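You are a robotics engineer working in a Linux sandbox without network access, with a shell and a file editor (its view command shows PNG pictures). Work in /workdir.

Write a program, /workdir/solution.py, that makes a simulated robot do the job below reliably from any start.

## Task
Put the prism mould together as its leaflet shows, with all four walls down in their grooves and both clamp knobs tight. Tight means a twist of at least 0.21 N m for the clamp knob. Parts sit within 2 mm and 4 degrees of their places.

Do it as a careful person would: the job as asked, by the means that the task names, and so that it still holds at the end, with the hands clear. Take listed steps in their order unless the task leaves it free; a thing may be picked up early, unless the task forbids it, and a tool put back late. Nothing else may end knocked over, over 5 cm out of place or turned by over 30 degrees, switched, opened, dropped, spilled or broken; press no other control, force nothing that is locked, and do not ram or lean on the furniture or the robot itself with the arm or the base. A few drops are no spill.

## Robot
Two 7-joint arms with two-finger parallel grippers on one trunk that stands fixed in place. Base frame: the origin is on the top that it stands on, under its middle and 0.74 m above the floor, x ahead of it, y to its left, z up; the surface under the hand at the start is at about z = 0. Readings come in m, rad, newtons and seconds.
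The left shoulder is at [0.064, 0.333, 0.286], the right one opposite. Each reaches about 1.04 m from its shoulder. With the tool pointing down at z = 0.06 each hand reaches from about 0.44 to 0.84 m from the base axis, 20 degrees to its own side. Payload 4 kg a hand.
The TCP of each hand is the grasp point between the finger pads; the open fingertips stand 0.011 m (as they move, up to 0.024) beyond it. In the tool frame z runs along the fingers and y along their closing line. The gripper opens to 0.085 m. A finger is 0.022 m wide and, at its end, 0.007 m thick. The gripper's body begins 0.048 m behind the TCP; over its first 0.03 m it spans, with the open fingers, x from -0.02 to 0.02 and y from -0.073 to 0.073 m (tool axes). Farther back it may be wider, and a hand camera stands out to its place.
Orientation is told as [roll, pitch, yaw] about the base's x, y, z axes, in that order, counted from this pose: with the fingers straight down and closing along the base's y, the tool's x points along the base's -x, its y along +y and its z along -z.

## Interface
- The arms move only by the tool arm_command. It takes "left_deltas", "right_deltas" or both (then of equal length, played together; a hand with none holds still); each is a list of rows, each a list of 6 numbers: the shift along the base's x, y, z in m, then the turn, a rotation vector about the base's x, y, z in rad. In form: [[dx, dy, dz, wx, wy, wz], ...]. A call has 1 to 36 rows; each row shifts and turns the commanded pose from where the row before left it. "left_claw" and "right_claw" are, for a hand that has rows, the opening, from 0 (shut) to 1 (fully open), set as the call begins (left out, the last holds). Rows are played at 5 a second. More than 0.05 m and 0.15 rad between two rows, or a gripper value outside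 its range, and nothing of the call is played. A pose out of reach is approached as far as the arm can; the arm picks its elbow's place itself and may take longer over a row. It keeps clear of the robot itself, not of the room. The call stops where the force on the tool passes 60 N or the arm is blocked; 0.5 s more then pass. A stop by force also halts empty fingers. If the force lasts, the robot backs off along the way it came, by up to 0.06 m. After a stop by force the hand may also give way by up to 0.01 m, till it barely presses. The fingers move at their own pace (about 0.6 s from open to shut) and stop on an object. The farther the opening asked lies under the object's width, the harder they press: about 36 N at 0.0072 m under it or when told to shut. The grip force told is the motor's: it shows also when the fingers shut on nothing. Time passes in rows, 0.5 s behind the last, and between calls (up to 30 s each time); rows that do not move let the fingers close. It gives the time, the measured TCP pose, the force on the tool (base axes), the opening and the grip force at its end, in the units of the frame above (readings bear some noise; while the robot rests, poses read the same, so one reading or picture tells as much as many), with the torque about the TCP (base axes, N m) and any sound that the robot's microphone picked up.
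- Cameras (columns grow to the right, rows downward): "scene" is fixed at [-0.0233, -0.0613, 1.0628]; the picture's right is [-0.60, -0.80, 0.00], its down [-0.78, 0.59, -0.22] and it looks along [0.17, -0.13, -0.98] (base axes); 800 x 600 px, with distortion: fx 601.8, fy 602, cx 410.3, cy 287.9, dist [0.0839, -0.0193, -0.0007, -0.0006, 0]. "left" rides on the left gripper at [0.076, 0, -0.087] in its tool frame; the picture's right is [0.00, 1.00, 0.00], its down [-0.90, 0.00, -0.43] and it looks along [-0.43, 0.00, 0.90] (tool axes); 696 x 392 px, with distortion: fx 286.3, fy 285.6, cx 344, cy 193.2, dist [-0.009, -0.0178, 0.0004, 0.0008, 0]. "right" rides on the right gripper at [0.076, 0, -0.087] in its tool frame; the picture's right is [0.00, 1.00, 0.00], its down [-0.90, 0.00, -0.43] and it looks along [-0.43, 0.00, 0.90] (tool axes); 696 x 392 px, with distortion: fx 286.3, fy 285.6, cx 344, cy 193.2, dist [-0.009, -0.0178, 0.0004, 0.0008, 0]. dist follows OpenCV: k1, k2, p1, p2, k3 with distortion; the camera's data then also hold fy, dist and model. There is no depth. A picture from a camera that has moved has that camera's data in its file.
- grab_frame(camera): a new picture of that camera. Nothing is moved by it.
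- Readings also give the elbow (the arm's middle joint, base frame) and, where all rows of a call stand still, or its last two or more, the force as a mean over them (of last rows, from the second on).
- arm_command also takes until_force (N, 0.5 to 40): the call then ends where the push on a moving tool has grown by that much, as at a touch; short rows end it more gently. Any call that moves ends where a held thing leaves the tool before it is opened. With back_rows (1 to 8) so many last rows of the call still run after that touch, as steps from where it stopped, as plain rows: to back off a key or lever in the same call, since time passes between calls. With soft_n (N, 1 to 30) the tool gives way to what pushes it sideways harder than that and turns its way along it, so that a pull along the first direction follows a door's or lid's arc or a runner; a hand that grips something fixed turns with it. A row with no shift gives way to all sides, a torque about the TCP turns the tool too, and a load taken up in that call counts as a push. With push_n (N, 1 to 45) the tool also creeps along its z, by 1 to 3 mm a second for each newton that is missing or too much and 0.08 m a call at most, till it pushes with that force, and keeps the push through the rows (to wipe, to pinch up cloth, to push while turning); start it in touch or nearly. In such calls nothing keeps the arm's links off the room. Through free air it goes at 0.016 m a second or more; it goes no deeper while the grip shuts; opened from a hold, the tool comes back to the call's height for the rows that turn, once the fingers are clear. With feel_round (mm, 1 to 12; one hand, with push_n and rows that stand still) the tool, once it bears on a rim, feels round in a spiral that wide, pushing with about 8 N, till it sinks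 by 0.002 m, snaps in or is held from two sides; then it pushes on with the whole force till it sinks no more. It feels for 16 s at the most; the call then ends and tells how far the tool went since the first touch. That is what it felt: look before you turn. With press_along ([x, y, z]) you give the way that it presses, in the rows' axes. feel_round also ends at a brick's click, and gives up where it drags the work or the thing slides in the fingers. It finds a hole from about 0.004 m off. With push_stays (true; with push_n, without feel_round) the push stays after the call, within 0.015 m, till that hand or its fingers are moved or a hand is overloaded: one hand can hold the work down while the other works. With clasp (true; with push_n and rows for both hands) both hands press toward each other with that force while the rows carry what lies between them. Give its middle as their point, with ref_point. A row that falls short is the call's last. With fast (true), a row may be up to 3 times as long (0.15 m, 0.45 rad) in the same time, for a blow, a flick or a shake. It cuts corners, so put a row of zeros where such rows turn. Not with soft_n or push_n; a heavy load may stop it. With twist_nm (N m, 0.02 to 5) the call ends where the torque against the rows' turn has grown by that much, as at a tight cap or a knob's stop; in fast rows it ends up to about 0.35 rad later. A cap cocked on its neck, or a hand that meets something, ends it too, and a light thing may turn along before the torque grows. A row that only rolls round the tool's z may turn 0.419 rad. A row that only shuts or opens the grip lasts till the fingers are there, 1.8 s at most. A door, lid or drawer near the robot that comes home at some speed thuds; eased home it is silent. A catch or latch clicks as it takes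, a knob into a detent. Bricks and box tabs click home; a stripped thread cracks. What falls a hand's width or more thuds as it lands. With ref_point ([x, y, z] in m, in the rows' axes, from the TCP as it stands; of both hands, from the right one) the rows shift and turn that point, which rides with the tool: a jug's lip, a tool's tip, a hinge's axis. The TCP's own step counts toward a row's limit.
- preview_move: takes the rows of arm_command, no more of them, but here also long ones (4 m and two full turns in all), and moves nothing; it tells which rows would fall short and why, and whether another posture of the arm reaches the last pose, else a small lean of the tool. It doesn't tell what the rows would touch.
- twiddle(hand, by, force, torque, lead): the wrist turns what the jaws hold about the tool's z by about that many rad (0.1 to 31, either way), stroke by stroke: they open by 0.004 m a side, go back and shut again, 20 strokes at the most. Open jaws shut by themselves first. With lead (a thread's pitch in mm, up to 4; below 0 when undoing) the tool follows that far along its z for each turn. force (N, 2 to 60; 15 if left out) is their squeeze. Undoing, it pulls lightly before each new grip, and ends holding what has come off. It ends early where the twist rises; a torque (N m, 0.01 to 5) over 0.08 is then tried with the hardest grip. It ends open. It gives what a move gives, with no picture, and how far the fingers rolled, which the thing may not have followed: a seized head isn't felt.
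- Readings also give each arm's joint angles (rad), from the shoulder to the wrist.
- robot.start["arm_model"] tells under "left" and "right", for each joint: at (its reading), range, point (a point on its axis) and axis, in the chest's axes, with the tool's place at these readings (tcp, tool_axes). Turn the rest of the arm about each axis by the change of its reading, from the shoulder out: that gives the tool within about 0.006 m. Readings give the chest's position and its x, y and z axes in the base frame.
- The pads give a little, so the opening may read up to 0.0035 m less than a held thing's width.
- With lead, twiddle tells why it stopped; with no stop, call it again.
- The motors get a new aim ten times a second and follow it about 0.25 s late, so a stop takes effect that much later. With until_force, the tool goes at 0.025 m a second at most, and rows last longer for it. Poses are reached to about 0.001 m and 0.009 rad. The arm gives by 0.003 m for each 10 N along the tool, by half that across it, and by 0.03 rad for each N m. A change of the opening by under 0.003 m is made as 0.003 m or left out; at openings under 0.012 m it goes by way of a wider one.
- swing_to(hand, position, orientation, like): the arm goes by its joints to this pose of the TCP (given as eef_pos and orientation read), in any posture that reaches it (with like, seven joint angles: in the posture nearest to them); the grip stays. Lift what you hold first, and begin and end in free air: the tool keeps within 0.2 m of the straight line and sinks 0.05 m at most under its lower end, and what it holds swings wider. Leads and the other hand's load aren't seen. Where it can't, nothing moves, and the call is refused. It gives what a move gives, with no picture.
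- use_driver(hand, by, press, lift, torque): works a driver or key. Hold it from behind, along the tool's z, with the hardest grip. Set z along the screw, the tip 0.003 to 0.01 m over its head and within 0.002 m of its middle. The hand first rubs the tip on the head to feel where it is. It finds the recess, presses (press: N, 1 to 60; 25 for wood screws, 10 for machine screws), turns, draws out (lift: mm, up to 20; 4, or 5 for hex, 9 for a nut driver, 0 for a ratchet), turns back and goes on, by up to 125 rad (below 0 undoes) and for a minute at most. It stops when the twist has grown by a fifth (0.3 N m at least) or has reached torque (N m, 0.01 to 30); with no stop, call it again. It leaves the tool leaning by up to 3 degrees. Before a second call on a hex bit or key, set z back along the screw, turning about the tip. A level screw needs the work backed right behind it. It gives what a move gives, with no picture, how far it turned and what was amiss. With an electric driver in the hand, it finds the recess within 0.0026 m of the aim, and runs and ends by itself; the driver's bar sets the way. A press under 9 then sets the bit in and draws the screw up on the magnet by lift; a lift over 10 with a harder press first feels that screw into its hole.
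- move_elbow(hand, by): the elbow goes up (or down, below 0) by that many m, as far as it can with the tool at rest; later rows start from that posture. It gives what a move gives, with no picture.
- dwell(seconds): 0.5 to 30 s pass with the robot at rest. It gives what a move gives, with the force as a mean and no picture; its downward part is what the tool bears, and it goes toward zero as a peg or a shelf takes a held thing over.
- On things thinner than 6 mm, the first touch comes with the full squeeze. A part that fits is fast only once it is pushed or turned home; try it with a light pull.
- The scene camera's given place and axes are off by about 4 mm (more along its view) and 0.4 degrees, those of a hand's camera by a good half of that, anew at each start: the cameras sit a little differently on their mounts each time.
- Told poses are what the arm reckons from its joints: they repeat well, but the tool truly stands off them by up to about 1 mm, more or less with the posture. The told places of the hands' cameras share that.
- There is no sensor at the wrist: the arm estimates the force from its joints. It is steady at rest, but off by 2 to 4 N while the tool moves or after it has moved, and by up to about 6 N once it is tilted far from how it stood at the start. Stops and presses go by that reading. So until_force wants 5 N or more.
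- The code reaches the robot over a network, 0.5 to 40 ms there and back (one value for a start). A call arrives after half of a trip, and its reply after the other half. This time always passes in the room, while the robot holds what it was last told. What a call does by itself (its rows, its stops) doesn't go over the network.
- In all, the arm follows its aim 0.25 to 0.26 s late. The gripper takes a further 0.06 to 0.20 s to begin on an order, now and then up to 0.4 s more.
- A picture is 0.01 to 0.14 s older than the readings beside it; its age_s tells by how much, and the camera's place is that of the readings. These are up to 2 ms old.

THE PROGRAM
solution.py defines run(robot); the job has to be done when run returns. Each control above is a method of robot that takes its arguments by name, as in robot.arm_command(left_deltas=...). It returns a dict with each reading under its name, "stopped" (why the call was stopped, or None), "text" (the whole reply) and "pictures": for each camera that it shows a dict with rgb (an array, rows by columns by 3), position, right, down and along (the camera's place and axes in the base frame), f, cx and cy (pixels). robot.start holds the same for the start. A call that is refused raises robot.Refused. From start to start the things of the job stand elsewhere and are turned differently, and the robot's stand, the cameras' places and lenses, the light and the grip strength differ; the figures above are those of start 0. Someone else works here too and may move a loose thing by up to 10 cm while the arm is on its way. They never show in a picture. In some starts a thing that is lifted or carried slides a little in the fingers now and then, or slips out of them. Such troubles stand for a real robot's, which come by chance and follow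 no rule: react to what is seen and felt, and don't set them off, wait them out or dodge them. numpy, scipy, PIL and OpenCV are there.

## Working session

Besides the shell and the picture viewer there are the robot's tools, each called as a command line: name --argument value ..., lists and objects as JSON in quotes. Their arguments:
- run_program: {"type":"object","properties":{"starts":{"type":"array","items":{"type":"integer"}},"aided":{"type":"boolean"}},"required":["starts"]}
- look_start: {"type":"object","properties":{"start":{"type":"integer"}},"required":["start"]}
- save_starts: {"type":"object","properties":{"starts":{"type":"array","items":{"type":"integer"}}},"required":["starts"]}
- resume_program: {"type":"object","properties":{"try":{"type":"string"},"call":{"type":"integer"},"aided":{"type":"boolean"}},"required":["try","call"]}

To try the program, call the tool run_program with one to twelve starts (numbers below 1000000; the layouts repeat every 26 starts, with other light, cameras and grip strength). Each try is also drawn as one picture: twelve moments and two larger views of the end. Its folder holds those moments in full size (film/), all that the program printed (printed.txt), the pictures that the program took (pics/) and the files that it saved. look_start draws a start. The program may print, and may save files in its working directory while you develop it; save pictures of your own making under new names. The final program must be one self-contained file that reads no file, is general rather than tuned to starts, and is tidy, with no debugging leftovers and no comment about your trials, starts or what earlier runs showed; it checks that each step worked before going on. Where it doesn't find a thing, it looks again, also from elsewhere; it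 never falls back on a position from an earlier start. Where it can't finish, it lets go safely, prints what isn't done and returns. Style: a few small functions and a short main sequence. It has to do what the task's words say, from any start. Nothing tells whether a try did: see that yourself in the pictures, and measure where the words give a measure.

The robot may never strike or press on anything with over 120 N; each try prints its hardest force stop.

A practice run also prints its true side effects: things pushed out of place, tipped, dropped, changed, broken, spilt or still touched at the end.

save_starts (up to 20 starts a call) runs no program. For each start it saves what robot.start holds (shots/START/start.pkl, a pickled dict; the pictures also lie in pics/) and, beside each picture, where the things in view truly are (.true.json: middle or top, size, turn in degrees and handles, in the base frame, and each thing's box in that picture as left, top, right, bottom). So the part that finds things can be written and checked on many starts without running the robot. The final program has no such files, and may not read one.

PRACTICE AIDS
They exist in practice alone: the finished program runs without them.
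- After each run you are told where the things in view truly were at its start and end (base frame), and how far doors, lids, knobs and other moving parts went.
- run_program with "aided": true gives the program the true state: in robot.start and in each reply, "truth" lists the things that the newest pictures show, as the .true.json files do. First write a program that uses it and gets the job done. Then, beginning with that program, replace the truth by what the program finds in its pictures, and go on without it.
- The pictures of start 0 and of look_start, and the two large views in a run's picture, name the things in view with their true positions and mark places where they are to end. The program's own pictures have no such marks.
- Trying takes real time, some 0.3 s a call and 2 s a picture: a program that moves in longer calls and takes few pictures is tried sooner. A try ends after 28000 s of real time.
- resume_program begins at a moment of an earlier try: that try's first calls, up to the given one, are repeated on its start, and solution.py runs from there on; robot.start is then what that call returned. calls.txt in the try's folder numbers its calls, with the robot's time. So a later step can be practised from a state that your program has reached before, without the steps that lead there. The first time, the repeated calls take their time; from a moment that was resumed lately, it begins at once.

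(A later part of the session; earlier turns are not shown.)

```bash
cd /workdir && cat src/e_vision.py
```

```text
# ---------------------------------------------------------------- pictures

BLEND = np.array([[1 / 3, 0.5], [1 / 3, 0.5], [1 / 3, -1]], np.float32)


def camera_pose(picture):
    axes = np.c_[picture["right"], picture["down"], picture["along"]]
    return pose(picture["position"], Rotation.from_matrix(axes).as_matrix())


class Lens:
    """A hand camera: its optics, how it truly sits on its mount and how it renders the table's colour."""

    def __init__(self, picture):
        self.focal, self.centre = np.array([picture["f"], picture["fy"]]), np.array([picture["cx"], picture["cy"]])
        self.size = np.array(picture["rgb"].shape[1::-1])
        matrix = np.c_[np.diag([*self.focal, 1])[:, :2], [*self.centre, 1]]
        self.maps = cv2.initUndistortRectifyMap(matrix, np.array(picture["dist"]), None, matrix, self.size.tolist(), cv2.CV_32FC1)
        self.grid = self.rays(np.stack(np.meshgrid(*(np.arange(1.5, n, 4) for n in self.size)), -1))
        self.mount_error, self.table_colours = np.zeros(6), []

    def rays(self, pixels):
        return unit(np.concatenate([(pixels - self.centre) / self.focal, np.ones_like(pixels[..., :1])], -1))

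    def pixels(self, points):
        return points[..., :2] / np.maximum(points[..., 2:], 1e-4) * self.focal + self.centre

    def read(self, image, pixels):
        """The image's values at these pixels; those outside it get the value of its rim."""
        pixels = np.clip(pixels + 0.5, 0, self.size - 1).astype(int)
        return image[pixels[..., 1], pixels[..., 0]]

    def unhidden(self, balls, hidden=False):
        """The part of the picture that these balls (in the camera's frame) leave free."""
        balls = balls[balls[:, 2] > balls[:, 3]]
        hidden = hidden | (self.grid @ balls[:, :3].T > np.sqrt(norm(balls[:, :3]) ** 2 - (balls[:, 3] + 0.002) ** 2)).any(-1)
        free = cv2.resize(np.uint8(~hidden), self.size.tolist(), interpolation=cv2.INTER_NEAREST) > 0
        return np.pad(free[5:-5, 5:-5], 5)


class View:
    """One picture, straightened, with its edges by direction and its materials."""

    def __init__(self, picture, lens, balls, solids):
        self.lens, self.told = lens, camera_pose(picture)
        rgb = cv2.remap(picture["rgb"], *lens.maps, cv2.INTER_CUBIC).astype(np.float32)
        self.light = cv2.GaussianBlur((rgb / 128) ** 2.2, (0, 0), 0.6)
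        self.colour = np.log(cv2.GaussianBlur(rgb, (0, 0), 1.0) + 8) @ BLEND
        ground = self.on_level(lens.grid, 0.02)
        self.free = lens.unhidden(balls, screened(self.told[:3, 3], ground, solids))
        ahead = self.colour[1::4, 1::4][self.free[1::4, 1::4] & (np.abs(ground - [0.35, -0.05, 0]) < [0.3, 0.45, 0.1]).all(-1)]
        if self.told[2, 3] > 0.3 and len(ahead) > 1000 or not lens.table_colours:
            ahead = ahead if len(ahead) > 1000 else self.colour[self.free]
            lens.table_colours.append(np.median(ahead[ahead[:, 1] > np.median(ahead[:, 1])], 0))
        self.edge_gaps = edge_distances(self.colour, self.free)

    @property
    def pose(self):
        return self.told @ pose(*np.split(self.lens.mount_error, 2))

    def lines(self):
        """The rays to both ends of each straight edge, either way round."""
        bright, yellow = cv2.split(np.uint8(np.clip(128 + [130, 300] * (self.colour - np.median(self.colour, (0, 1))), 0, 255)))
        blue = cv2.morphologyEx(255 * self.mask("blue"), cv2.MORPH_CLOSE, np.ones((9, 9)))
        found = [cv2.createLineSegmentDetector(scale=scale, quant=1.5).detect(layer)[0]
                 for layer, scale in ((bright, 0.8), (yellow, 0.8), (yellow, 0.35), (blue, 0.3))]
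        ends = np.concatenate([np.zeros((0, 1, 4))] + [lines for lines in found if lines is not None]).reshape(-1, 2, 2)
        ends = ends[(norm(ends[:, 1] - ends[:, 0]) > 18) & self.lens.read(self.free, ends.mean(1))]
        return self.lens.rays(np.vstack([ends, ends[:, ::-1]]))

    def patches(self, material, beside):
        """The rays to the middles of those patches of one material that lie nearest to another."""
        depth = cv2.GaussianBlur(cv2.distanceTransform(self.mask(material), cv2.DIST_L2, 5), (0, 0), 1.5)
        peaks = np.argwhere((depth > 1.5) & (depth == cv2.dilate(depth, np.ones((11, 11)))))
        order = (cv2.distanceTransform(1 - self.mask(beside), cv2.DIST_L2, 3)[tuple(peaks.T)] + 5) / depth[tuple(peaks.T)]
        return self.lens.rays(peaks[order.argsort()[:14], ::-1])

    def on_level(self, rays, height):
        """Where these rays of the camera meet a level plane."""
        camera = self.pose
        rays = rays @ camera[:3, :3].T
        return camera[:3, 3] + rays * ((camera[2, 3] - height) / np.maximum(-rays[..., 2], 0.05))[..., None]

    def is_material(self, colour, index):
        ranges, glare = np.array(list(MATERIALS.values()))[index], colour[..., 0] > 5.48
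        colour = colour - np.median(self.lens.table_colours, 0)
        return ((colour > ranges[..., ::2]) & (colour < ranges[..., 1::2])).all(-1) | (glare & (ranges[..., 1] > 0.55))

    def mask(self, material):
        return np.uint8(self.is_material(self.colour, list(MATERIALS).index(material)) & self.free)


def edge_distances(colour, free):
    """For each pixel and each of eight directions, the distance to the nearest edge that runs that way."""
    slopes = np.array([cv2.Sobel(colour, cv2.CV_32F, *order) for order in ((1, 0), (0, 1))]) * np.float32([125, 175])
    shading = np.array([cv2.GaussianBlur(slope, (0, 0), 4) for slope in slopes])
    crisp = np.clip(1 - (slopes * shading).sum(0) / ((slopes ** 2).sum(0) + 1e-6), 0, 1)
    slopes *= crisp * np.exp(np.minimum(colour[..., :1] - 5, 0) * 0.6)
    edges = (cv2.Canny(*np.int16(slopes[..., [0, 1, 1]]), 9, 18, L2gradient=True) > 0) & free
    doubled = ((slopes[1] - 1j * slopes[0]) ** 2).sum(-1)
    doubled = np.arctan2(*(cv2.blur(part, (3, 3)) for part in (doubled.imag, doubled.real)))
    layers = [cv2.distanceTransform(np.uint8(~(edges & (np.cos(doubled - k * np.pi / 4) > 0.72))), cv2.DIST_L2, 3) for k in range(8)]
    return np.uint8(np.minimum(np.dstack(layers) * 4, 255))


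def likeness(shape, poses, views, solids=(), slack=2.5, count=160):
    """For each pose: how well the pictures bear out its edges and its colours, and how much of it they show."""
    hits = shown = matched = tried = 0
    places, normals, materials = shape.spots[:, :3], shape.spots[:, 3:6], shape.spots[:, 6].astype(int)
    groups = materials[:, None] == np.unique(materials)
    for view in views:
        lens, local = view.lens, inverse(view.pose) @ poses
        eyes = -local[:, None, :3, 3] @ local[:, :3, :3]

        def in_sight(points):
            pixels = lens.pixels(apply(local, points))
            return pixels, lens.read(view.free, pixels) & ~screened(view.pose[:3, 3], apply(poses, points), solids)

        weight = np.clip(2.2 - 2.5 * norm(eyes - shape.middle), 0.01, 1)
        points, ways, facing = shape.outline(eyes, count)
        pixels, free = in_sight(points)
        run = lens.pixels(apply(local, points + 1e-4 * ways)) - pixels
        layer = np.round(np.arctan2(run[..., 1:], run[..., :1]) * 8 / np.pi).astype(int) % 8
        gap = np.take_along_axis(lens.read(view.edge_gaps, pixels), layer, -1)[..., 0] / 4
        share = weight * (facing & free) / (facing.sum(1, keepdims=True) + 1)
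        hits, shown = hits + (share * np.exp(-(gap / slack) ** 2)).sum(1), shown + share.sum(1)
        pixels, free = in_sight(places)
        free &= (poses[:, 2, :3] @ normals.T > (-0.1 if shape.rounded else 0.4)) & ((unit(eyes - places) * normals).sum(-1) > 0.25)
        share = weight * (free & ~screened(eyes, places, shape.solids))
        matched, tried = matched + (share * view.is_material(lens.read(view.colour, pixels), materials)) @ groups, tried + share @ groups
    return hits / (shown + 0.15), ((matched + 0.5) / (tried + 1)).min(1), shown


def guesses(shape, view, rests):
    """Poses that the picture suggests: a long edge on a straight line, or a knob's head or sleeve on a patch."""
    result = [np.zeros((0, 4, 4))]
    for rest in rests:
        if shape.rounded:
            for middle, materials in zip(apply(rest, np.outer([0.054, 0.024], Z)), itertools.permutations(("black", "brass"))):
                places = np.repeat(view.on_level(view.patches(*materials), middle[2]), 18, 0)
                result.append(level_poses(places, np.arange(len(places)) * np.pi / 9) @ pose(-middle) @ rest)
            continue
        corners = np.array(list(itertools.product(*shape.body.T)))
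        for pair in itertools.permutations(corners, 2):
            first, last = apply(rest, np.array(pair))
            if np.count_nonzero(pair[0] - pair[1]) == 1 and norm(last - first) > 0.1:
                ends = view.on_level(view.lines, np.array([first[2], last[2]]))
                run, edge = (ends[:, 1] - ends[:, 0]) @ [1, 1j, 0], (last - first) @ [1, 1j, 0]
                fits = (np.abs(run / edge) > 0.35) & (np.abs(run / edge) < 1.3)
                result.append(level_poses(ends[fits, 0], np.angle(run[fits] / edge)) @ pose(-first) @ rest)
    return np.concatenate(result)


def level_poses(places, angles):
    result = np.tile(np.eye(4), (len(places), 1, 1))
    result[:, 0, 0] = result[:, 1, 1] = np.cos(angles)
    result[:, 1, 0], result[:, 0, 1], result[:, :3, 3] = np.sin(angles), -np.sin(angles), places
    return result


def nudged(shape, frame, changes):
    """The pose shifted and turned about the thing's middle by each of these small changes."""
    changes = np.atleast_2d(changes)
    result = np.tile(frame @ pose(shape.middle), (len(changes), 1, 1))
    result[:, :3, :3] = Rotation.from_rotvec(changes[:, 3:]).as_matrix() @ frame[:3, :3]
    result[:, :3, 3] += changes[:, :3]
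    return result @ pose(-shape.middle)


def merit(shape, poses, views, solids=(), slack=2.5, count=160):
    edges, colours, _ = likeness(shape, poses, views, solids, slack, count)
    return edges * np.minimum(colours + 0.15, 1)


def best_of(shape, poses, views, solids, lead=0.0, slack=None):
    """The likeliest of some nearby poses: by their edges, or with some slack also by their colours.

    The first pose has a lead, and no other gains by showing less of the thing.
    """
    poses = np.array(poses)
    edges, colours, shown = likeness(shape, poses, views, solids, slack or 1.5, slack and 160)
    merits = edges * np.minimum(colours + (0.15 if slack else 1), 1) * np.minimum((shown + 0.15) / (shown[0] + 0.15), 1)
    merits[0] += lead
    return poses[merits.argmax()]


def climb(shape, frame, views, spread, solids):
    """A nearby pose of higher merit, by random trials in a narrowing range."""
    tries = 40 if len(views) > 2 else 200
    for scale in np.geomspace(1, 0.15, 5):
        changes = RANDOM.normal(0, 0.25 * scale * spread, (tries, 6))
        loose = np.r_[0 * Z, 0.4 * frame[:3, 2]] if shape.rounded else np.r_[spread[0] * frame[:2, 0], 0, 0 * Z]
        changes[::2] += RANDOM.normal(0, scale, (tries // 2, 1)) * loose
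        frame = best_of(shape, [frame, *nudged(shape, frame, changes)], views, solids, slack=2 + 2 * scale)
    return frame


def edge_matches(shape, frame, view, solids, reach):
    """Edge points of the model, each with the nearest edge in the picture: its pixel, normal and weight."""
    lens, local = view.lens, inverse(view.pose) @ frame
    points, ways, shown = shape.outline(inverse(local)[:3, 3])
    points, ways = points[shown], ways[shown]
    pixels = lens.pixels(apply(local, points))
    along = unit(lens.pixels(apply(local, points + 1e-4 * ways)) - pixels)
    across, apart = along @ [[0, 1], [-1, 0]], pixels[:, None] - pixels
    beside = np.abs((apart * across).sum(-1))
    crowded = ((beside > 0.7) & (beside < 3) & (norm(apart) < 6) & (np.abs(along @ along.T) > 0.9)).any(0)
    offsets = np.arange(-reach - 1, reach + 1.1, 0.5)
    comb = pixels[:, None] + offsets[:, None] * across[:, None]
    light = sum(cv2.remap(view.light, np.float32(comb + k * along[:, None]), None, cv2.INTER_CUBIC) for k in range(-2, 3))
    light = light / (light.mean(1, keepdims=True) + 0.5) @ BLEND * [1, 1.5]
    slope = norm(light[:, 2:] - light[:, :-2])
    before, peak, after = slope[:, :-2], slope[:, 1:-1], slope[:, 2:]
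    appeal = ((peak > before) & (peak >= after) & (peak > 0.035)) * np.sqrt(peak) * np.exp(-(offsets[2:-2] / reach) ** 2)
    best = np.arange(len(points)), appeal.argmax(1)
    offset = (offsets[2:-2] + 0.25 * (before - after) / (before - 2 * peak + after - 1e-9))[best]
    good = (appeal[best] > 0) & lens.read(view.free, pixels) & ~screened(view.pose[:3, 3], apply(frame, points), solids)
    weights = np.minimum(peak[best] / 0.15, 1) * np.where(crowded, 0.2, 1)
    return points[good], (pixels + offset[:, None] * across)[good], across[good], weights[good]


def fit(shape, frame, views, spread, solids=(), reaches=(5, 3, 2, 2), lenses=()):
    """The pose that lays the model's edges on those of the pictures; also finds the mounts of these lenses."""
    spread = np.r_[spread, [0.002, 0.002, 0.002, 0.004, 0.004, 0.004] * len(lenses)] + 1e-7
    state = np.concatenate([np.zeros(6)] + [lens.mount_error for lens in lenses])

    def adopt(values):
        for lens, error in zip(lenses, values[6:].reshape(-1, 6)):
            lens.mount_error = error
        return nudged(shape, frame, values[:6])[0]

    def misses(values):
        place = adopt(values)
        return np.concatenate([((view.lens.pixels(apply(inverse(view.pose) @ place, points)) - pixels) * across).sum(1)
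                               for view, (points, pixels, across, _) in zip(views, matches)])

    for reach in reaches:
        matches = [edge_matches(shape, adopt(state), view, solids, reach) for view in views]
        miss, trust, step = misses(state), np.concatenate([match[3] for match in matches]), 0 * state
        rates = np.array([misses(state + 1e-5 * axis) - miss for axis in np.eye(len(state))]) / 1e-5
        for _ in range(8):
            weighted = rates * trust / (1 + ((miss + step @ rates) / (0.2 * reach)) ** 2)
            step = -np.linalg.solve(weighted @ rates.T + np.diag(spread ** -2), weighted @ miss + state / spread ** 2)
        state = state + step
    return adopt(state)


def refine(shape, frame, views, spread, solids=()):
    """The pose fitted to the pictures; it leaves its neighbourhood only for a clearly better one."""
    found = [fit(shape, start, views, spread / 4, solids, (4, 2, 2)) for start in (frame, climb(shape, frame, views, spread, solids))]
    return best_of(shape, found, views, solids, lead=0.02 + 2 * norm(found[1][:3, 3] - found[0][:3, 3]))
```

```bash
cd /workdir && cat src/g_cell.py; cat dev/t16.py; cat dev/at.py; cat dev/hook.py; cat dev/build.sh dev/sb dev/lg dev/ed.py
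```

```text
# ---------------------------------------------------------------- what is where

LEVEL = np.array([0.01, 0.01, 0, 0, 0, 0.15])
TUMBLED = np.array([0.012, 0.012, 0.006, 0.3, 0.3, 0.6])
STANDING = np.array([0.003, 0.003, 0.0006, 0.0015, 0.0015, 0.02])
UNMOVED = np.array([1.2e-4, 1.2e-4, 2e-4, 0.001, 0.001, 0.001])
SURE = 0.45
LOW_FLOOR, HIGH_FLOOR = 0.055, 0.28
PITCH = 0.02
GROUND = np.stack(np.meshgrid(np.arange(-0.4, 1.1, PITCH), np.arange(-1.1, 1.1, PITCH), [0.0], indexing="ij"), -1)[:, :, 0]


def ground_value(layer, points):
    cell = np.clip(np.round((points - GROUND[0, 0])[..., :2] / PITCH).astype(int), 0, np.subtract(layer.shape, 1))
    return layer[cell[..., 0], cell[..., 1]]


def laid_flat(shape, frame):
    """The nearest pose in which the thing lies on the table."""
    frame = frame @ shape.turns[((frame @ shape.turns)[:, 2, :3] @ shape.rests[:, 2, :3].T).max(1).argmax()]
    rest = shape.rests[(shape.rests[:, 2, :3] @ frame[2, :3]).argmax()]
    flat = pose(turn=np.arctan2(frame[1, 0], frame[0, 0]) * Z) @ rest
    return moved(flat, ((frame - flat) @ [*shape.middle, 1])[:3] * [1, 1, 0])


class Cell:
    """The robot and all that it has seen.

    `views` are the pictures since anything last moved; `floor` maps the height over which the hands travel.
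    """

    def __init__(self, robot):
        self.robot, self.reply = robot, robot.start
        self.arms = [Arm(self, name) for name in HANDS]
        self.things, self.views, self.last_seen = [], [], None
        self.seen, self.bare = np.zeros((2, *GROUND.shape[:2]))
        self.floor = np.full(self.seen.shape, HIGH_FLOOR)
        self.body = MAST + [rod(arm.foot + low * Z, arm.foot + high * Z, radius) for arm in self.arms
                            for low, high, radius in ((0, 0.2, 0.047), (0.255, 0.286, 0.072))]
        for arm in self.arms:
            self.snap(arm, robot.start)

    def of(self, shape):
        return [thing for thing in self.things if thing.shape is shape]

    def lacking(self, shape):
        return shape.count - len(self.of(shape))

    def solids(self, *but):
        return self.body + [solid for thing in self.things if thing not in but for solid in thing.solids]

    def screens(self, *but):
        """The main solids of the things, which may hide others."""
        return [thing.solids[0] for thing in self.things + [arm.load.thing for arm in self.arms if arm.load] if thing not in but]

    @property
    def table(self):
        """Which cells of the ground lie within the table's outline."""
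        bare = cv2.morphologyEx(np.uint8(self.bare > 0.5 * self.seen + 0.03), cv2.MORPH_OPEN, np.ones((3, 3)))
        _, patches, stats, _ = cv2.connectedComponentsWithStats(bare)
        cells = np.argwhere((stats[patches, cv2.CC_STAT_AREA] > 40) & (bare > 0))
        return cv2.fillConvexPoly(0 * bare, cv2.convexHull(np.int32(cells[:, ::-1])), 1) if len(cells) else 0 * bare + 1

    def snap(self, arm, reply=None):
        if reply is None:
            arm.call("dwell", seconds=0.5)
        picture = (reply or self.robot.grab_frame(camera=arm.name))["pictures"][arm.name]
        balls = hand_balls(arm.read("width"))
        balls[:, :3] = apply(inverse(arm.camera @ pose(*np.split(arm.lens.mount_error, 2))), balls[:, :3])
        view = View(picture, arm.lens, balls, self.body + arm.solids(arm.posture)[:2] + arm.other.solids(arm.other.posture))
        local = apply(inverse(view.pose), GROUND)
        pixels = arm.lens.pixels(local)
        view.covers = arm.lens.read(view.free, pixels) * np.clip(2.1 - 2.5 * norm(local), 0, 1) * ~screened(view.pose[:3, 3], GROUND + 0.012 * Z, self.screens())
        self.seen += view.covers
        self.bare += view.covers * view.is_material(arm.lens.read(view.colour, pixels), list(MATERIALS).index("table"))
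        self.views = self.views[-15:] + [view]
        return view

    def look(self, arm, points, distance, unlike=(), but=None):
        """Bring this hand's camera to where it sees most of the points, from a new side, and take a picture."""
        arm.other.park()
        count = 400
        turns = Rotation.from_rotvec(RANDOM.normal(0, 0.35, (count, 3)) * [1, 1, 0]) * Rotation.from_euler(
            "xz", np.c_[[np.pi - 0.2] * count, RANDOM.uniform(0, 2 * np.pi, count)])
        cameras = np.tile(np.eye(4), (count, 1, 1))
        cameras[:, :3, :3] = turns.as_matrix()
        cameras[:, :3, 3] = RANDOM.choice(points, count) - turns.apply([0, -0.2, 1]) * distance * RANDOM.uniform(0.95, 1.25, (count, 1))
        local = (points - cameras[:, None, :3, 3]) @ cameras[:, :3, :3]
        framed = (np.abs(local[..., :2] + [0, 0.22] * local[..., 2:]) < [1.1, 0.4] * local[..., 2:]).all(-1)
        gain = (framed * ~screened(cameras[:, None, :3, 3], points, self.solids(but)) * np.minimum(1.2 * distance / norm(local), 1) ** 3).mean(1)
        for view in unlike:
            change = difference(view.pose, cameras)
            gain *= np.minimum(norm(change[:, :3]) / distance + 0.2, 1) * np.minimum(0.4 * norm(change[:, 3:]) + 0.2, 1)
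        postures, index = arm.chain.solve(cameras @ inverse(arm.camera), np.array([-0.5, 0, 0.5]))
        gain = gain[index] / (8 + np.abs(postures - arm.posture).max(1)) * (arm.chain.margin(postures) > 0.1)
        gain *= arm.clearance(postures, arm.balls, arm.obstacles()) > 0.03
        for best in np.argsort(-gain)[:20:5]:
            with contextlib.suppress(Setback):
                if gain[best] > 0:
                    arm.travel(postures[best])
                    return self.snap(arm)
        return self.snap(arm)

    def scan(self, arm, centre=None, radius=2.0):
        """Look at the least seen part of the table on this arm's side, or of a patch of it."""
        need = cv2.dilate(self.table, np.ones((5, 5))) * np.exp(-2 * sum(view.covers for view in self.views))
        need = need * (norm(GROUND - arm.foot) < 0.9) * (gaps(GROUND[..., None, :], 0, self.body) > 0.01) + 1e-9
        if centre is None:
            need *= np.where(norm(GROUND - arm.foot) < norm(GROUND - arm.other.foot) + 0.1, 1, 0.3)
        else:
            need *= np.exp(-(norm(GROUND - centre) / radius) ** 4)
        points = RANDOM.choice(GROUND.reshape(-1, 3), 150, p=need.ravel() / need.sum())
        return self.look(arm, points + 0.02 * Z, min(0.15 + radius, 0.44), [] if centre is None else self.views[-2:])

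    def settle(self, thing, views, fallen=False):
        """Fit a thing's pose to the pictures, and note how well they bear it out."""
        shape, screens = thing.shape, self.screens(thing)
        views = [view for view in views if likeness(shape, thing.pose[None], [view], screens)[2] > 0.02] or views
        thing.pose = flat = refine(shape, thing.pose, views, TUMBLED if fallen else LEVEL, screens)
        if fallen and thing.distance(laid_flat(shape, thing.pose)) < 0.008:
            flat = refine(shape, laid_flat(shape, thing.pose), views, LEVEL, screens)
        scores = merit(shape, np.array([thing.pose, flat]), views, screens)
        thing.pose, thing.score = (flat, scores[1]) if scores[1] > scores[0] - 0.06 else (thing.pose, scores[0])
        return thing

    def candidates(self, shape, fallen):
        """The likeliest places of things of one kind in the fresh pictures."""
        table, screens, poses = cv2.blur(np.float32(self.table), (5, 5)), self.screens(), []
        rests = shape.rests if fallen or shape.rounded else shape.rests[:1]
        rests = [pose(height * Z) @ rest for rest in rests for height in ((0, 0.01, 0.05) if fallen else (0,))]
        for view in self.views:
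            tried = guesses(shape, view, rests)
            feet = apply(tried, np.outer(shape.body[:, 0], X))
            tried = tried[(ground_value(table, feet) > 0.3).all(1) & (gaps(apply(tried, shape.core), 0, self.solids()) > 0)]
            poses += list(tried[np.argsort(-merit(shape, tried, [view], screens, 3.5, 40))[:40]])
        poses = np.reshape(poses, (-1, 4, 4))
        promise, cores = merit(shape, poses, self.views, screens, 3.5), apply(poses, shape.core)
        for _ in range(self.lacking(shape) + 5):
            if promise.max(initial=0) > 0.12:
                best = promise.argmax()
                thing = self.settle(Thing(shape, poses[best]), self.views, fallen or shape.rounded)
                thing.score *= 0.6 + 0.4 * ground_value(table, thing.middle)
                promise *= np.clip(norm(cores - cores[best]).mean(1) / 0.04 - 0.2, 0, 1)
                promise[gaps(cores, 0, thing.solids) < 0.003] *= np.clip(2.5 - 4 * thing.score, 0, 0.7) if shape is WALL else 0.6
                yield thing

    def detect(self, shapes, fallen=False):
        """Add the things of these kinds that the fresh pictures show and that are not known yet."""
        found = [thing for shape in shapes if self.lacking(shape) and self.views for thing in self.candidates(shape, fallen)]
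        for thing in sorted(found, key=lambda thing: -thing.score):
            if thing.score > SURE and self.lacking(thing.shape) and gaps(apply(thing.pose, thing.shape.core), 0, self.solids()) > 0:
                self.things.append(thing)

    def confirm(self, thing, arm):
        """Take a picture and fit the thing to it; forget the thing if it is not there."""
        view = self.snap(arm)
        if likeness(thing.shape, thing.pose[None], [view], self.screens(thing))[2] < 0.15:
            return
        agreeing = [old for old in self.views[:-1] if merit(thing.shape, thing.pose[None], [old], self.screens(thing)) > SURE]
        before, fallen = thing.middle, thing.tumbled or thing.shape.rounded
        if self.settle(thing, [view], fallen).score < 0.8 * SURE:
            self.things.remove(thing)
            self.views, self.last_seen = [view], before
            raise Setback(f"the {thing.shape.name} is not where it was")
        if norm(thing.middle - before) < 0.006:
            self.settle(thing, agreeing[-4 if fallen else -1:] + [view], fallen)

    def locate_base(self, views, lenses=()):
        """Fit the base, and with it the fitted parts, to these pictures; a small change is believed only in part."""
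        base = self.of(BASE)[0]
        seen = fit(BASE, base.pose, views, STANDING, self.screens(base), (6, 3, 2, 2), lenses)
        if not lenses and np.abs(apply(seen - base.pose, BASE.body)).max() < 0.003:
            seen = fit(BASE, base.pose, views, UNMOVED, self.screens(base))
        seen = pose(seen[:3, 3] * [1, 1, 0], np.arctan2(seen[1, 0], seen[0, 0]) * Z) @ inverse(base.pose)
        for thing in self.things:
            if thing.fitted or thing is base:
                thing.pose = seen @ thing.pose

    def on_base(self, thing):
        return gaps(apply(thing.pose, thing.shape.core) * [1, 1, 0], 0.005, self.of(BASE)[0].solids[:1]) < 0

    def calibrate(self, arm):
        """Find how the camera sits on the hand, from pictures of the base with the wrist rolled three ways."""
        arm.other.park()
        middle = self.of(BASE)[0].middle
        leans = RANDOM.normal(0, 0.2, (60, 3)) * [1, 1, 0]
        postures, index = arm.chain.solve([pose(middle, lean) @ pose(0.12 * Z, DOWN) for lean in leans])
        postures[:, 6] = np.copysign(2.1, arm.posture[6])
        room = arm.clearance(postures, swept(arm.balls), arm.obstacles())
        cost = 5 * norm(leans[index]) + awkwardness(arm, postures) + 200 * np.maximum(0.03 - room, 0)
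        arm.travel(postures[cost.argmin()])
        views, roll = [self.snap(arm)], -np.copysign(2.1, arm.posture[6]) * arm.chain.forward(arm.posture)[1][0, 6]
        for _ in range(2):
            arm.move(moved(arm.aim, 0 * Z, roll))
            views.append(self.snap(arm))
        for _ in range(2):
            self.locate_base(views, [arm.lens])

    def survey(self):
        """Look the table over from high up, set both cameras by the base, and find the things."""
        for _ in range(3):
            if self.lacking(BASE) or self.lacking(LEAFLET):
                self.sweep()
                self.detect([LEAFLET, BASE])
        if self.lacking(BASE) or self.lacking(LEAFLET):
            raise Setback("the base or the leaflet was not found")
        self.floor[cv2.dilate(self.table, np.ones((11, 11))) > 0] = LOW_FLOOR
        for arm in self.arms:
            self.calibrate(arm)
        self.detect(SHAPES)

    def sweep(self):
        for arm in self.arms[::-1]:
            for _ in range(4):
                self.scan(arm)

    def loose(self, shape):
        return [thing for thing in self.of(shape) if not thing.fitted]

    def search(self, shape):
        """Look for a missing part: around the place where one was last seen, then farther and farther off."""
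        known = len(self.of(shape))
        self.detect([shape], True)
        for radius in (0.12, 0.15, 0.3, 0.3, 2, 2):
            if len(self.of(shape)) > known:
                break
            if radius < 1 and self.last_seen is not None:
                self.scan(min(self.arms, key=lambda arm: abs(norm(self.last_seen - arm.foot) - 0.5)), self.last_seen, radius)
                self.detect([shape], True)
            elif radius > 1:
                self.sweep()
                self.detect([shape], True)
from vw import *
args=sys.argv[1:]; sys.argv=sys.argv[:1]; exec(open('t10.py').read()); load('h_plan'); CASES=[]
R={**pickle.load(open('det0.pkl','rb')),**pickle.load(open('det1.pkl','rb'))}
SEATS=[(PLATE,pose((-.105,0,.01),np.pi/2*Z)),(PLATE,pose((.105,0,.01),-np.pi/2*Z))]+[(WALL,pose((0,y,.01))) for y in(.075,.025,-.025,-.075)]+[(KNOB,pose((x,0,.016))) for x in(-.105,.105)]
for s in (STARTS[int(args[0])::2] if len(args)==1 else map(int,args[1:])):
    t0=time.time(); c=cellof(survey(s)); c.things=[Thing(SH[k],T) for k,T in R[s][0] if k in('knob','leaflet','block')]+[Thing(SH[k],T) for k,T in TRUTH[s%26] if k not in('knob','leaflet','block')]
    c.floor[cv2.dilate(c.table,np.ones((11,11)))>0]=LOW_FLOOR; out=[]
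    for a in c.arms: c.reply[a.name+'_joint angles']=a.rest
    for part,S in SEATS:
        S=c.of(BASE)[0].pose@S
        for it in range(4):
            try: arm,th,n,q=best_pick(c,part,S)
            except Setback as e: out.append('FAIL '+KN[part]+str([t.middle.round(2).tolist() for t in c.loose(part)])); break
            g=part.grasps; sh,hov=arm.way_out(q,g.hands[n],arm.obstacles()); T=arm.chain.forward(q)[2][0]
            ok=route(arm.chain,arm.rest,hov,lambda p:arm.clearance(p,g.hands[n],arm.obstacles())) is not None
            CASES.append((s,arm.name,arm.rest,hov,g.hands[n],arm.obstacles(),c.floor))
            c.things.remove(th); G=Grasps([(g.squared[n],g.squared[n],g.widths[n],0,g.uses[n])]); tk=np.where([[a is arm] for a in c.arms],0,np.inf)
            cost,ch,place,q2=best_transfer(c,th,S,G,tk); T2=arm.chain.forward(q2)[2][0]
            balls=np.vstack([hand_balls(g.widths[n]),np.c_[apply(inverse(g.squared[n]),part.outer),[.003]*len(part.outer)]])
            sh2,h2=arm.way_out(q,balls,arm.obstacles()); sh3,h3=arm.way_out(q2,balls,arm.obstacles(),part.depth+.006)
            w=route(arm.chain,h2,h3,lambda p:arm.clearance(p,balls,arm.obstacles()))
            CASES.append((s,arm.name,h2,h3,balls,arm.obstacles(),c.floor))
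            out.append('%s%s%d>%s%d%s%s%s%s'%(KN[part][0],arm.name[0].upper(),np.degrees(np.arccos(min(1,-T[2,2])))+.5,'s' if place is not S else '',np.degrees(np.arccos(min(1,-T2[2,2])))+.5,'' if g.costs[n]<.5 else '(c%.0f)'%g.costs[n],'' if ok else ' NOWAY1',' NOWAY2' if w is None else '','' if len(sh2)==1 else '~%d'%len(sh2)))
            if len(args)>1 and ('NOWAY' in out[-1] or g.costs[n]>5): print(out[-1],th.middle.round(2),q.round(2),q2.round(2),np.round(sh,2).tolist(),np.round(sh2,2).tolist(),arm.clearance(q,g.hands[n],arm.obstacles(),False))
            th.pose=place; c.things.append(th)
            if place is S: th.fitted=True; break
    print(s,s%26,round(time.time()-t0),' '.join(out),flush=True)
if len(args)==1: pickle.dump(CASES,open(f'routes{args[0]}.pkl','wb'))
"at(run,n): the Cell (current src) as it was after call n and its computing (pre=True: before the computing)"
from data import *
import __main__ as M, functools, re
from raw import files
from mont import mont
load(*[f.split('/')[-1][:-3] for f in sorted(glob.glob('/workdir/src/*.py'))])
np.set_printoptions(precision=2,suppress=True,linewidth=170)
def _all(f):
    f=open(f,'rb'); o=[]
    while True:
        try: o.append(pickle.load(f))
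        except Exception: return o
@functools.lru_cache(8)
def data(run):
    d=glob.glob('/workdir/runs/'+run)[0]; R=_all(d+'/rec.pkl'); st=R[0]
    for c,p in st['pictures'].items(): p['rgb']=cv2.imread(f'{d}/pics/000_{c}.png')[...,::-1].copy()
    calls=[('start',{},st)]; ref={}
    for x in R[1:]:
        if isinstance(x[2],str): ref.setdefault(len(calls)-1,[]).append(x)
        else: calls.append(x)
    S={}; m=None
    for s in _all(d+'/state.pkl'):
        m=s['maps']=m if s['maps'] is None else s['maps']; S.setdefault(s['n'],s)
    return calls,ref,S,files(run)
class C0: pass
def _thing(t):
    th=M.Thing(next(s for s in M.SHAPES if s.name==t[0]),None); th.__dict__.update(t[1]); return th
def at(run,n,pre=False,views=1):
    calls,ref,S,F=data(run); s=S[n-1 if pre else n]; r=C0(); r.start=calls[0][2]
    sn=M.Cell.snap; M.Cell.snap=lambda *a:None; c=M.Cell(r); M.Cell.snap=sn
    c.things=[_thing(t) for t in s['things']]; c.last_seen=s['last_seen']
    for a,x in zip(c.arms,s['arms']):
        a.aim,a.opening,a.lens.mount_error,a.lens.table_colours=x['aim'],x['opening'],x['mount'],list(x['tc'])
        if x['load']: a.load=M.Load.__new__(M.Load); a.load.__dict__.update(x['load'][1],thing=_thing(x['load'][0]))
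    last=lambda k:next(x[2] for x in calls[k::-1] if x[0]!='grab_frame')
    ns=[k for k in s['views']+([n] if pre and n in F else []) if k] or [max(k for k in F if k<=n)]
    for k in ns[-views:] if views else []:
        c.reply=last(k); h=calls[k][1]['camera']; p=dict(calls[k][2]['pictures'][h],rgb=cv2.imread(F[k])[...,::-1].copy()); c.arm=c.arms[M.HANDS.index(h)]
        c.snap(c.arm,dict(pictures={h:p})).n=k; c.truth=calls[k][2].get('truth')
    c.reply=last(n); c.seen,c.bare,c.floor=np.float64(s['maps'])
    return c
def err(c,th,T=None):
    m=M.apply(th.pose if T is None else T,th.shape.middle[None])[0]; k={'end plate':'plate','wall':'wall','clamp knob':'clamp'}[th.shape.name]
    return min([(m-t['centre'])*1000 for t in c.truth if k in t['name']]+[np.full(3,999)],key=M.norm)
def draw(c,v=None,k=1,items=None,gain=140):
    v=v or c.views[-1]; im=np.clip((np.maximum(v.light[...,::-1],0)**(1/2.2))*gain,0,255).astype(np.uint8); im[~v.free]=im[~v.free]*.85+[35,0,0]
    im=cv2.resize(im,None,fx=k,fy=k,interpolation=cv2.INTER_CUBIC)
    for sh,T,col in items or [(t.shape,t.pose,(0,0,255)) for t in c.things]+[(a.load.thing.shape,a.load.thing.pose,(0,255,0)) for a in c.arms if a.load]:
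        L=M.inverse(v.pose)@T; P,_,ok=sh.outline(M.inverse(L)[:3,3]); u=((v.lens.pixels(M.apply(L,P[ok]))+.5)*k).astype(int); u=u[(u>=0).all(1)&(u<im.shape[1::-1]).all(1)]
        im[u[:,1],u[:,0]]=col
    cv2.putText(im,str(v.n),(5,20),0,.6,(0,255,255),2); return im
if __name__=='__main__':
    ims=[]; k=1
    for a in sys.argv[1:]:
        if ':' not in a: k=float(a); continue
        run,ns=a.split(':'); ims+=[draw(at(run,int(n)),k=k) for n in ns.split(',')]
    cv2.imwrite('/workdir/dev/m1.png',mont(ims,max(1,int(2.05/k))))


# ======== dev hook
import pickle as _pk, time as _tm, traceback as _tb, builtins as _bi
np.set_printoptions(precision=2,suppress=True,linewidth=200)
class _S: log=None; t=0; truth=None; n=0; cell=None; sets=0
def L(*a): _bi.print('%3d %5.0f'%(_S.n,_S.t),*a,file=_S.log,flush=True)
def print(*a):
    L('!!',*a); _S.sets+=1
    if not a[0].startswith('Trying'): _bi.print(*a,'t=%d setbacks=%d'%(_S.t,_S.sets-1))
class _Rec:
    def __init__(s,robot):
        s.r,s.start,s.Refused=robot,robot.start,robot.Refused; s.f=open('rec.pkl' if type(robot).__name__!='Fake' else '/dev/null','wb'); _pk.dump(dict(robot.start,pictures={c:dict(p,rgb=None) for c,p in robot.start['pictures'].items()}),s.f)
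    def __getattr__(s,name):
        def call(**k):
            try: r=getattr(s.r,name)(**k)
            except s.Refused as e: _pk.dump((name,k,str(e)),s.f); raise
            _S.n+=1; _S.t=r.get('time',_S.t)
            if name=='grab_frame': _S.truth=r.get('truth')
            _pk.dump((name,k,dict(r,pictures={c:dict(p,rgb=None) for c,p in r['pictures'].items()} if name=='grab_frame' else {})),s.f); s.f.flush()
            if name=='twiddle': L('  twiddle',r.get('fingers rolled'),r['stopped'],np.array(r[k['hand']+'_eef_pos'])*1000,r[k['hand']+'_orientation'])
            elif r.get('stopped') and 'as much as' not in r['stopped'] or 'reach' in r['text'] or 'heard' in r['text']: L('  ',name,[l[:200] for l in r['text'].split('\n') if not l.startswith(('left_','right_','chest','time'))])
            return r
        return call
_N={'end plate':'grooved end plate','wall':'mould wall','clamp knob':'clamp knob','base':'prism mould base','leaflet':'prism mould leaflet','peg block':'knob peg block','mortar prism':'mortar prism'}
def _err(th,T=None):
    T=th.pose if T is None else T; m=apply(T,th.shape.middle[None])[0]; c=[t for t in _S.truth or [] if t['name']==_N[th.shape.name]]
    own='%s at %s yaw %.1f tilt %.1f'%(th.shape.name,(m*1000).round(1),np.degrees(np.arctan2(T[1,0],T[0,0])),np.degrees(np.arccos(min(1,abs(T[2,2])))))
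    if not c: return own
    t=min(c,key=lambda t:norm(m-t['centre'])); return own+' | err %s yaw %s tilt %s'%(((m-t['centre'])*1000).round(1),t.get('yaw'),t.get('tilt'))
def _wrap(owner,name,after=None,before=None):
    f=owner[name] if isinstance(owner,dict) else getattr(owner,name)
    def g(*a,**k):
        b=before(*a,**k) if before else None
        r=f(*a,**k)
        if after: after(r,b,*a,**k)
        return r
    owner.__setitem__(name,g) if isinstance(owner,dict) else setattr(owner,name,g)
_G=globals()
_wrap(Cell,'__init__',lambda r,b,c,*a:setattr(_S,'cell',c))
_wrap(Cell,'detect',lambda r,b,c,*a:[L(' detect',[s.name for s in a[0]][:2],len(c.views),'cpu %.1f'%(_tm.process_time()-b[1]))]+[L('  found %s %.2f'%(t.shape.name,t.score),t.middle*1000,t.pose[2,:3]) for t in c.things if t not in b[0]],lambda c,*a:(list(c.things),_tm.process_time()))
_wrap(Cell,'calibrate',lambda r,b,c,a:L('calibrated',a.name,a.lens.mount_error*1000,_err(c.of(BASE)[0])))
_wrap(Cell,'confirm',lambda r,b,c,t,a:L('  confirm %.2f'%t.score,_err(t)))
_wrap(Cell,'locate_base',lambda r,b,c,v,l=():l or L('  base %.2f'%merit(BASE,c.of(BASE)[0].pose[None],v,c.screens(c.of(BASE)[0]))[0],_err(c.of(BASE)[0])))
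_wrap(Arm,'feel_round',lambda r,b,a:L('  feel',difference(b,a.tool)*1000),lambda a:a.tool)
_wrap(_G,'take',lambda r,b,a,*x:L('  width',a.read('width'),a.read('grip_force')),lambda a,t,n,q:L('take',a.name,t.shape.name,t.middle*1000,'grasp',n,'tilt %.0f'%np.degrees(np.arccos(min(1,-a.chain.forward(q)[2][0,2,2]))),q))
_wrap(_G,'inspect',lambda r,b,a:L('  inspect',difference(inverse(b),inverse(a.load.grasp))*1000,a.read('width'),_err(a.load.thing)),lambda a:a.load.grasp)
_wrap(_G,'insert',lambda r,b,a,s:L('  inserted',difference(r@a.load.grasp,a.tool)*1000,a.read('contact_force')))
_wrap(_G,'let_go',None,lambda a,p,*x:L('  let go',p[:3,3]*1000,difference(p@a.load.grasp,a.tool)*1000))
_wrap(Arm,'move',lambda r,b,a,t,*x,**k:r and L('  touch',difference(t,a.tool)*1000,a.read('contact_force')))
def _dump():
    c=_S.cell
    if c is None or not hasattr(c,'floor'): return
    T=lambda t:(t.shape.name,{k:v for k,v in t.__dict__.items() if k!='shape'})
    if not hasattr(_S,'sf'): _S.sf=open(getattr(_S,'dir','.')+'/state.pkl','wb')
    _pk.dump(dict(n=_S.n,things=[T(t) for t in c.things],views=[getattr(v,'n',0) for v in c.views],last_seen=c.last_seen,maps=np.float16([c.seen,c.bare,c.floor]) if getattr(_S,'snapped',1) else None,
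      arms=[dict(aim=a.aim,opening=a.opening,mount=a.lens.mount_error,tc=a.lens.table_colours,load=a.load and (T(a.load.thing),{k:v for k,v in a.load.__dict__.items() if k!='thing'})) for a in c.arms]),_S.sf); _S.sf.flush(); _S.snapped=0
_wrap(Cell,'snap',lambda r,*a,**k:(setattr(r,'n',_S.n),setattr(_S,'snapped',1)))
_ga=_Rec.__getattr__
_Rec.__getattr__=lambda s,n:(_dump(),_ga(s,n))[1]
_run=run
def run(robot):
    _S.log=_S.log or open('log.txt','w')
    try: _run(_Rec(robot))
    except Exception: L(_tb.format_exc()); _bi.print(_tb.format_exc()[-300:])
    L('cpu',_tm.process_time())
cd /workdir; cat src/*.py > solution.py; [ "$1" = final ] || cat dev/hook.py >> solution.py; python3 -c "import solution" && wc -l solution.py
#!/bin/bash
for d in /workdir/runs/$1_start${2:-*}; do echo "== ${d##*/}"; grep -E '!!|Error' $d/log.txt | sed 's/  */ /g;s/!! //;s/Trying again: //;s/; the commanded.*//;s/the //g' | awk '{n=$1;$1="";$2="";if($0==p){c++}else{if(p)printf "%s%s%s |",pn,substr(p,2,90),(c>1?" x" c:"");p=$0;pn=n;c=1}}END{print pn substr(p,2,50)}'; done
#!/bin/bash
awk -v a=$2 -v b=$3 '$1>=a && $1<=b' /workdir/runs/$1/log.txt | grep -v "${4:-found}" | sed 's/  */ /g;s/\[ /[/g' | cut -c1-200
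def ed(f,*pairs):
    f='/workdir/'+(f if '/' in f else 'src/%s.py'%f); s=open(f).read()
    for a,b in zip(pairs[::2],pairs[1::2]):
        if isinstance(a,tuple):
            i=s.index(a[0]); j=s.index(a[1],i+1) if a[1] else len(s); s=s[:i]+b+s[j:]
        else:
            assert a in s,(f,a); s=s.replace(a,b)
    open(f,'w').write(s)
```

```bash
cd /workdir; ls dev runs | head -150
```

```text
dev:
at.py
build.sh
cal4.pkl
data.py
det0.pkl
det1.pkl
e1.py
e2.py
e3.py
e4.py
e5.py
e6.py
e7.py
e8.py
ed.py
hack.py
hook.py
jv.py
lg
lib0.py
m1.png
m2.png
m3.png
m4.png
meas.py
meas_in.py
mkhack.sh
mkstate.py
mont.py
o0.txt
o1.txt
pics.py
raw.py
replay.py
routes0.pkl
routes1.pkl
sb
show.py
state.txt
t1.py
t10.py
t11.py
t12.py
t13.py
t14.py
t15.py
t16.py
t17.py
t18.py
t19.py
t2.py
t20.py
t21.py
t22.py
t23.py
t24.py
t25.py
t26.py
t3.py
t4.py
t5.py
t6.py
t7.py
t8.py
t9.py
truth.pkl
vw.py
vz.py

runs:
003_start4
004_start4
005_start4
006_start4
007_start4
008_start4
009_start4
010_start10
011_start10
012_start10
013_start10
014_start0
014_start1
014_start13
014_start7
015_start28
015_start29
015_start30
015_start31
015_start32
015_start34
015_start35
015_start36
015_start37
015_start38
015_start40
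015_start41
016_start42
016_start43
016_start44
016_start45
016_start46
016_start47
016_start48
016_start49
016_start50
016_start51
017_start2
017_start20
017_start23
018_start2
018_start20
018_start23
018_start9
019_start2
020_start2
020_start20
020_start23
020_start55
020_start58
020_start9
021_start23
```

```bash
cd /workdir/dev && export OMP_NUM_THREADS=1 && (timeout 560 python3 t16.py 0 > o0.txt 2>&1 & timeout 560 python3 t16.py 1 > o1.txt 2>&1; wait); sort -k2 -n o0.txt o1.txt | cut -c1-220
```

```text
0 0 17 pR12>12 pR12>s12 pR12>12 wR12>12 wR12>12 wR12>12 wR12>12 kR37>s44 kR0>0 kR49>s32 kL2>2(c1)
1 1 67 pR12>12 pR12>12 wL12>12 wL12>12 wL12>12 wR25>25(c1)~2 kR38>s44(c2) NOWAY2 kR0>0 NOWAY2 kR16>s14~2 kR1>s1 NOWAY2~2 kR37>s44 kR0>0
28 2 14 pR12>12 pR12>12 wR12>12 wR12>12 wR12>12 wR12>12 kR37>s44 kR0>0 kR25>s56 kR0>0
29 3 17 pR12>12 pR12>12 wL12>12 wL12>12 wR12>12 wL12>12 kR23>s44(c2) kR0>0 kR21>s60(c4) kR0>0
30 4 18 pR12>12 pR0>0(c1) wR12>12 wR12>12 wR12>12 wR12>12 kR37>s44 kR0>0 kR42>s44~2 kR0>0
31 5 18 pR12>12 pR25>25(c1) wR12>12 wR12>12 wR12>12 wR0>0(c1) kR37>s44 kR0>0 kR37>s44 kR0>0
32 6 14 pR12>12 pR25>25(c1)~2 wR12>12 wR12>12 wR12>12 wR25>25(c1) kR37>s44(c2)~2 kR0>0 kR41>s60(c4) kR0>0
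7 7 15 pR12>12 pL12>12(c3)~2 wR12>12 wR12>12 wR12>12 wR0>0(c1) kR49>s32~2 kR0>0 kR20>s68 kR0>0
34 8 15 pR12>12 pL12>12~2 wR12>12 wR12>12 wR12>12 wL12>12 kR49>s32 kR0>0 kR49>s32 kR0>0
35 9 14 pR12>12 pR12>12 wR12>12 wR12>12 wR12>12 wR12>12(c3)~2 kR25>s56 kR0>0 kR26>s56 kR0>0
36 10 16 pR12>12 pR12>12 wR12>12 wR12>12 wR12>12 wR12>12 kR37>s44 kR0>0 kR56>s44~2 kR0>0
37 11 15 pR12>12 pR12>12 wR12>12 wL12>12 wL12>12 wL12>12 kR37>s44 kR0>0 kR49>s32 kR0>0
38 12 36 pR12>12 pR12>12 wR12>12 wR12>12~2 wR12>12 wL25>25(c1) kR49>s32 kR0>0 kL44>s56 NOWAY1 NOWAY2~2 kR0>0
13 13 74 pR12>12 pR12>12 wR12>12 NOWAY2~2 wL12>12~2 wL25>25(c4) NOWAY1 NOWAY2~3 wR50>s50(c3) NOWAY1~2 wR12>12 NOWAY1 NOWAY2 kR40>s60(c4)~2 kR0>0 kR19>s68(c2) kR0>0
40 14 18 pR12>12 pR12>12 wR12>12 wR12>12 wR12>12 wR25>25(c4) kR26>s56 kR0>0~2 kR3>s3(c1) kR25>s56 kR0>0
41 15 16 pR12>12 pR0>0(c1) wR12>12 wR12>12 wR12>12 wR12>12 kL49>s32~2 kR0>0 kR49>s32(c2) kR0>0
42 16 8 pR12>12 pR12>12 wL12>12 wL12>12 wL12>12 wL25>25(c1) kR37>s44 kR0>0 FAIL knob[]
43 17 15 pL12>12 pR12>12 wR12>12 wL12>12 wR12>12 wL25>25(c1) kR26>s56 kR0>0 kL37>s44(c2)~2 kR0>0
44 18 36 pR12>12 pR12>12 wR12>12 wR12>12 wL12>12 wR40>38(c12) NOWAY2 kR25>s56 kR0>0 kR37>s44(c2) kR4>4(c3)
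45 19 18 pR12>12 pR12>12 wR12>12 wR12>12 wR12>12 wR12>12 kR37>s44(c2) kR0>0 kR38>s44(c2)~2 kR0>0
46 20 14 pR12>12 pR12>12 wR12>12 wR12>12 wR12>12 wR12>12 kR37>s44 kR0>0 kR37>s44(c2) kR0>0
47 21 17 pR12>12 pR12>s12 pR12>12 wR12>12 wR12>12 wR12>12 wR12>12 kR49>s32 kR0>0 kR37>s44 kR0>0
48 22 33 pR12>12 pL12>12(c3) NOWAY1 NOWAY2 wR12>12 wL12>12 wL12>12 wR27>12(c12) kL37>s44~2 kR0>0 kR26>s56~2 kR0>0
49 23 14 pR12>12 pR12>12 wR12>12 wR12>12 wR12>12 wR25>25(c1) kR13>s68 kR0>0 kR41>s60(c4) kR0>0
51 25 20 pR12>12 pR12>12 wR12>12~2 wR12>12 wR12>12 wR25>25(c1) kR50>s32~2 kR0>0 kR38>s9(c3) kR37>s44 kR0>0
```

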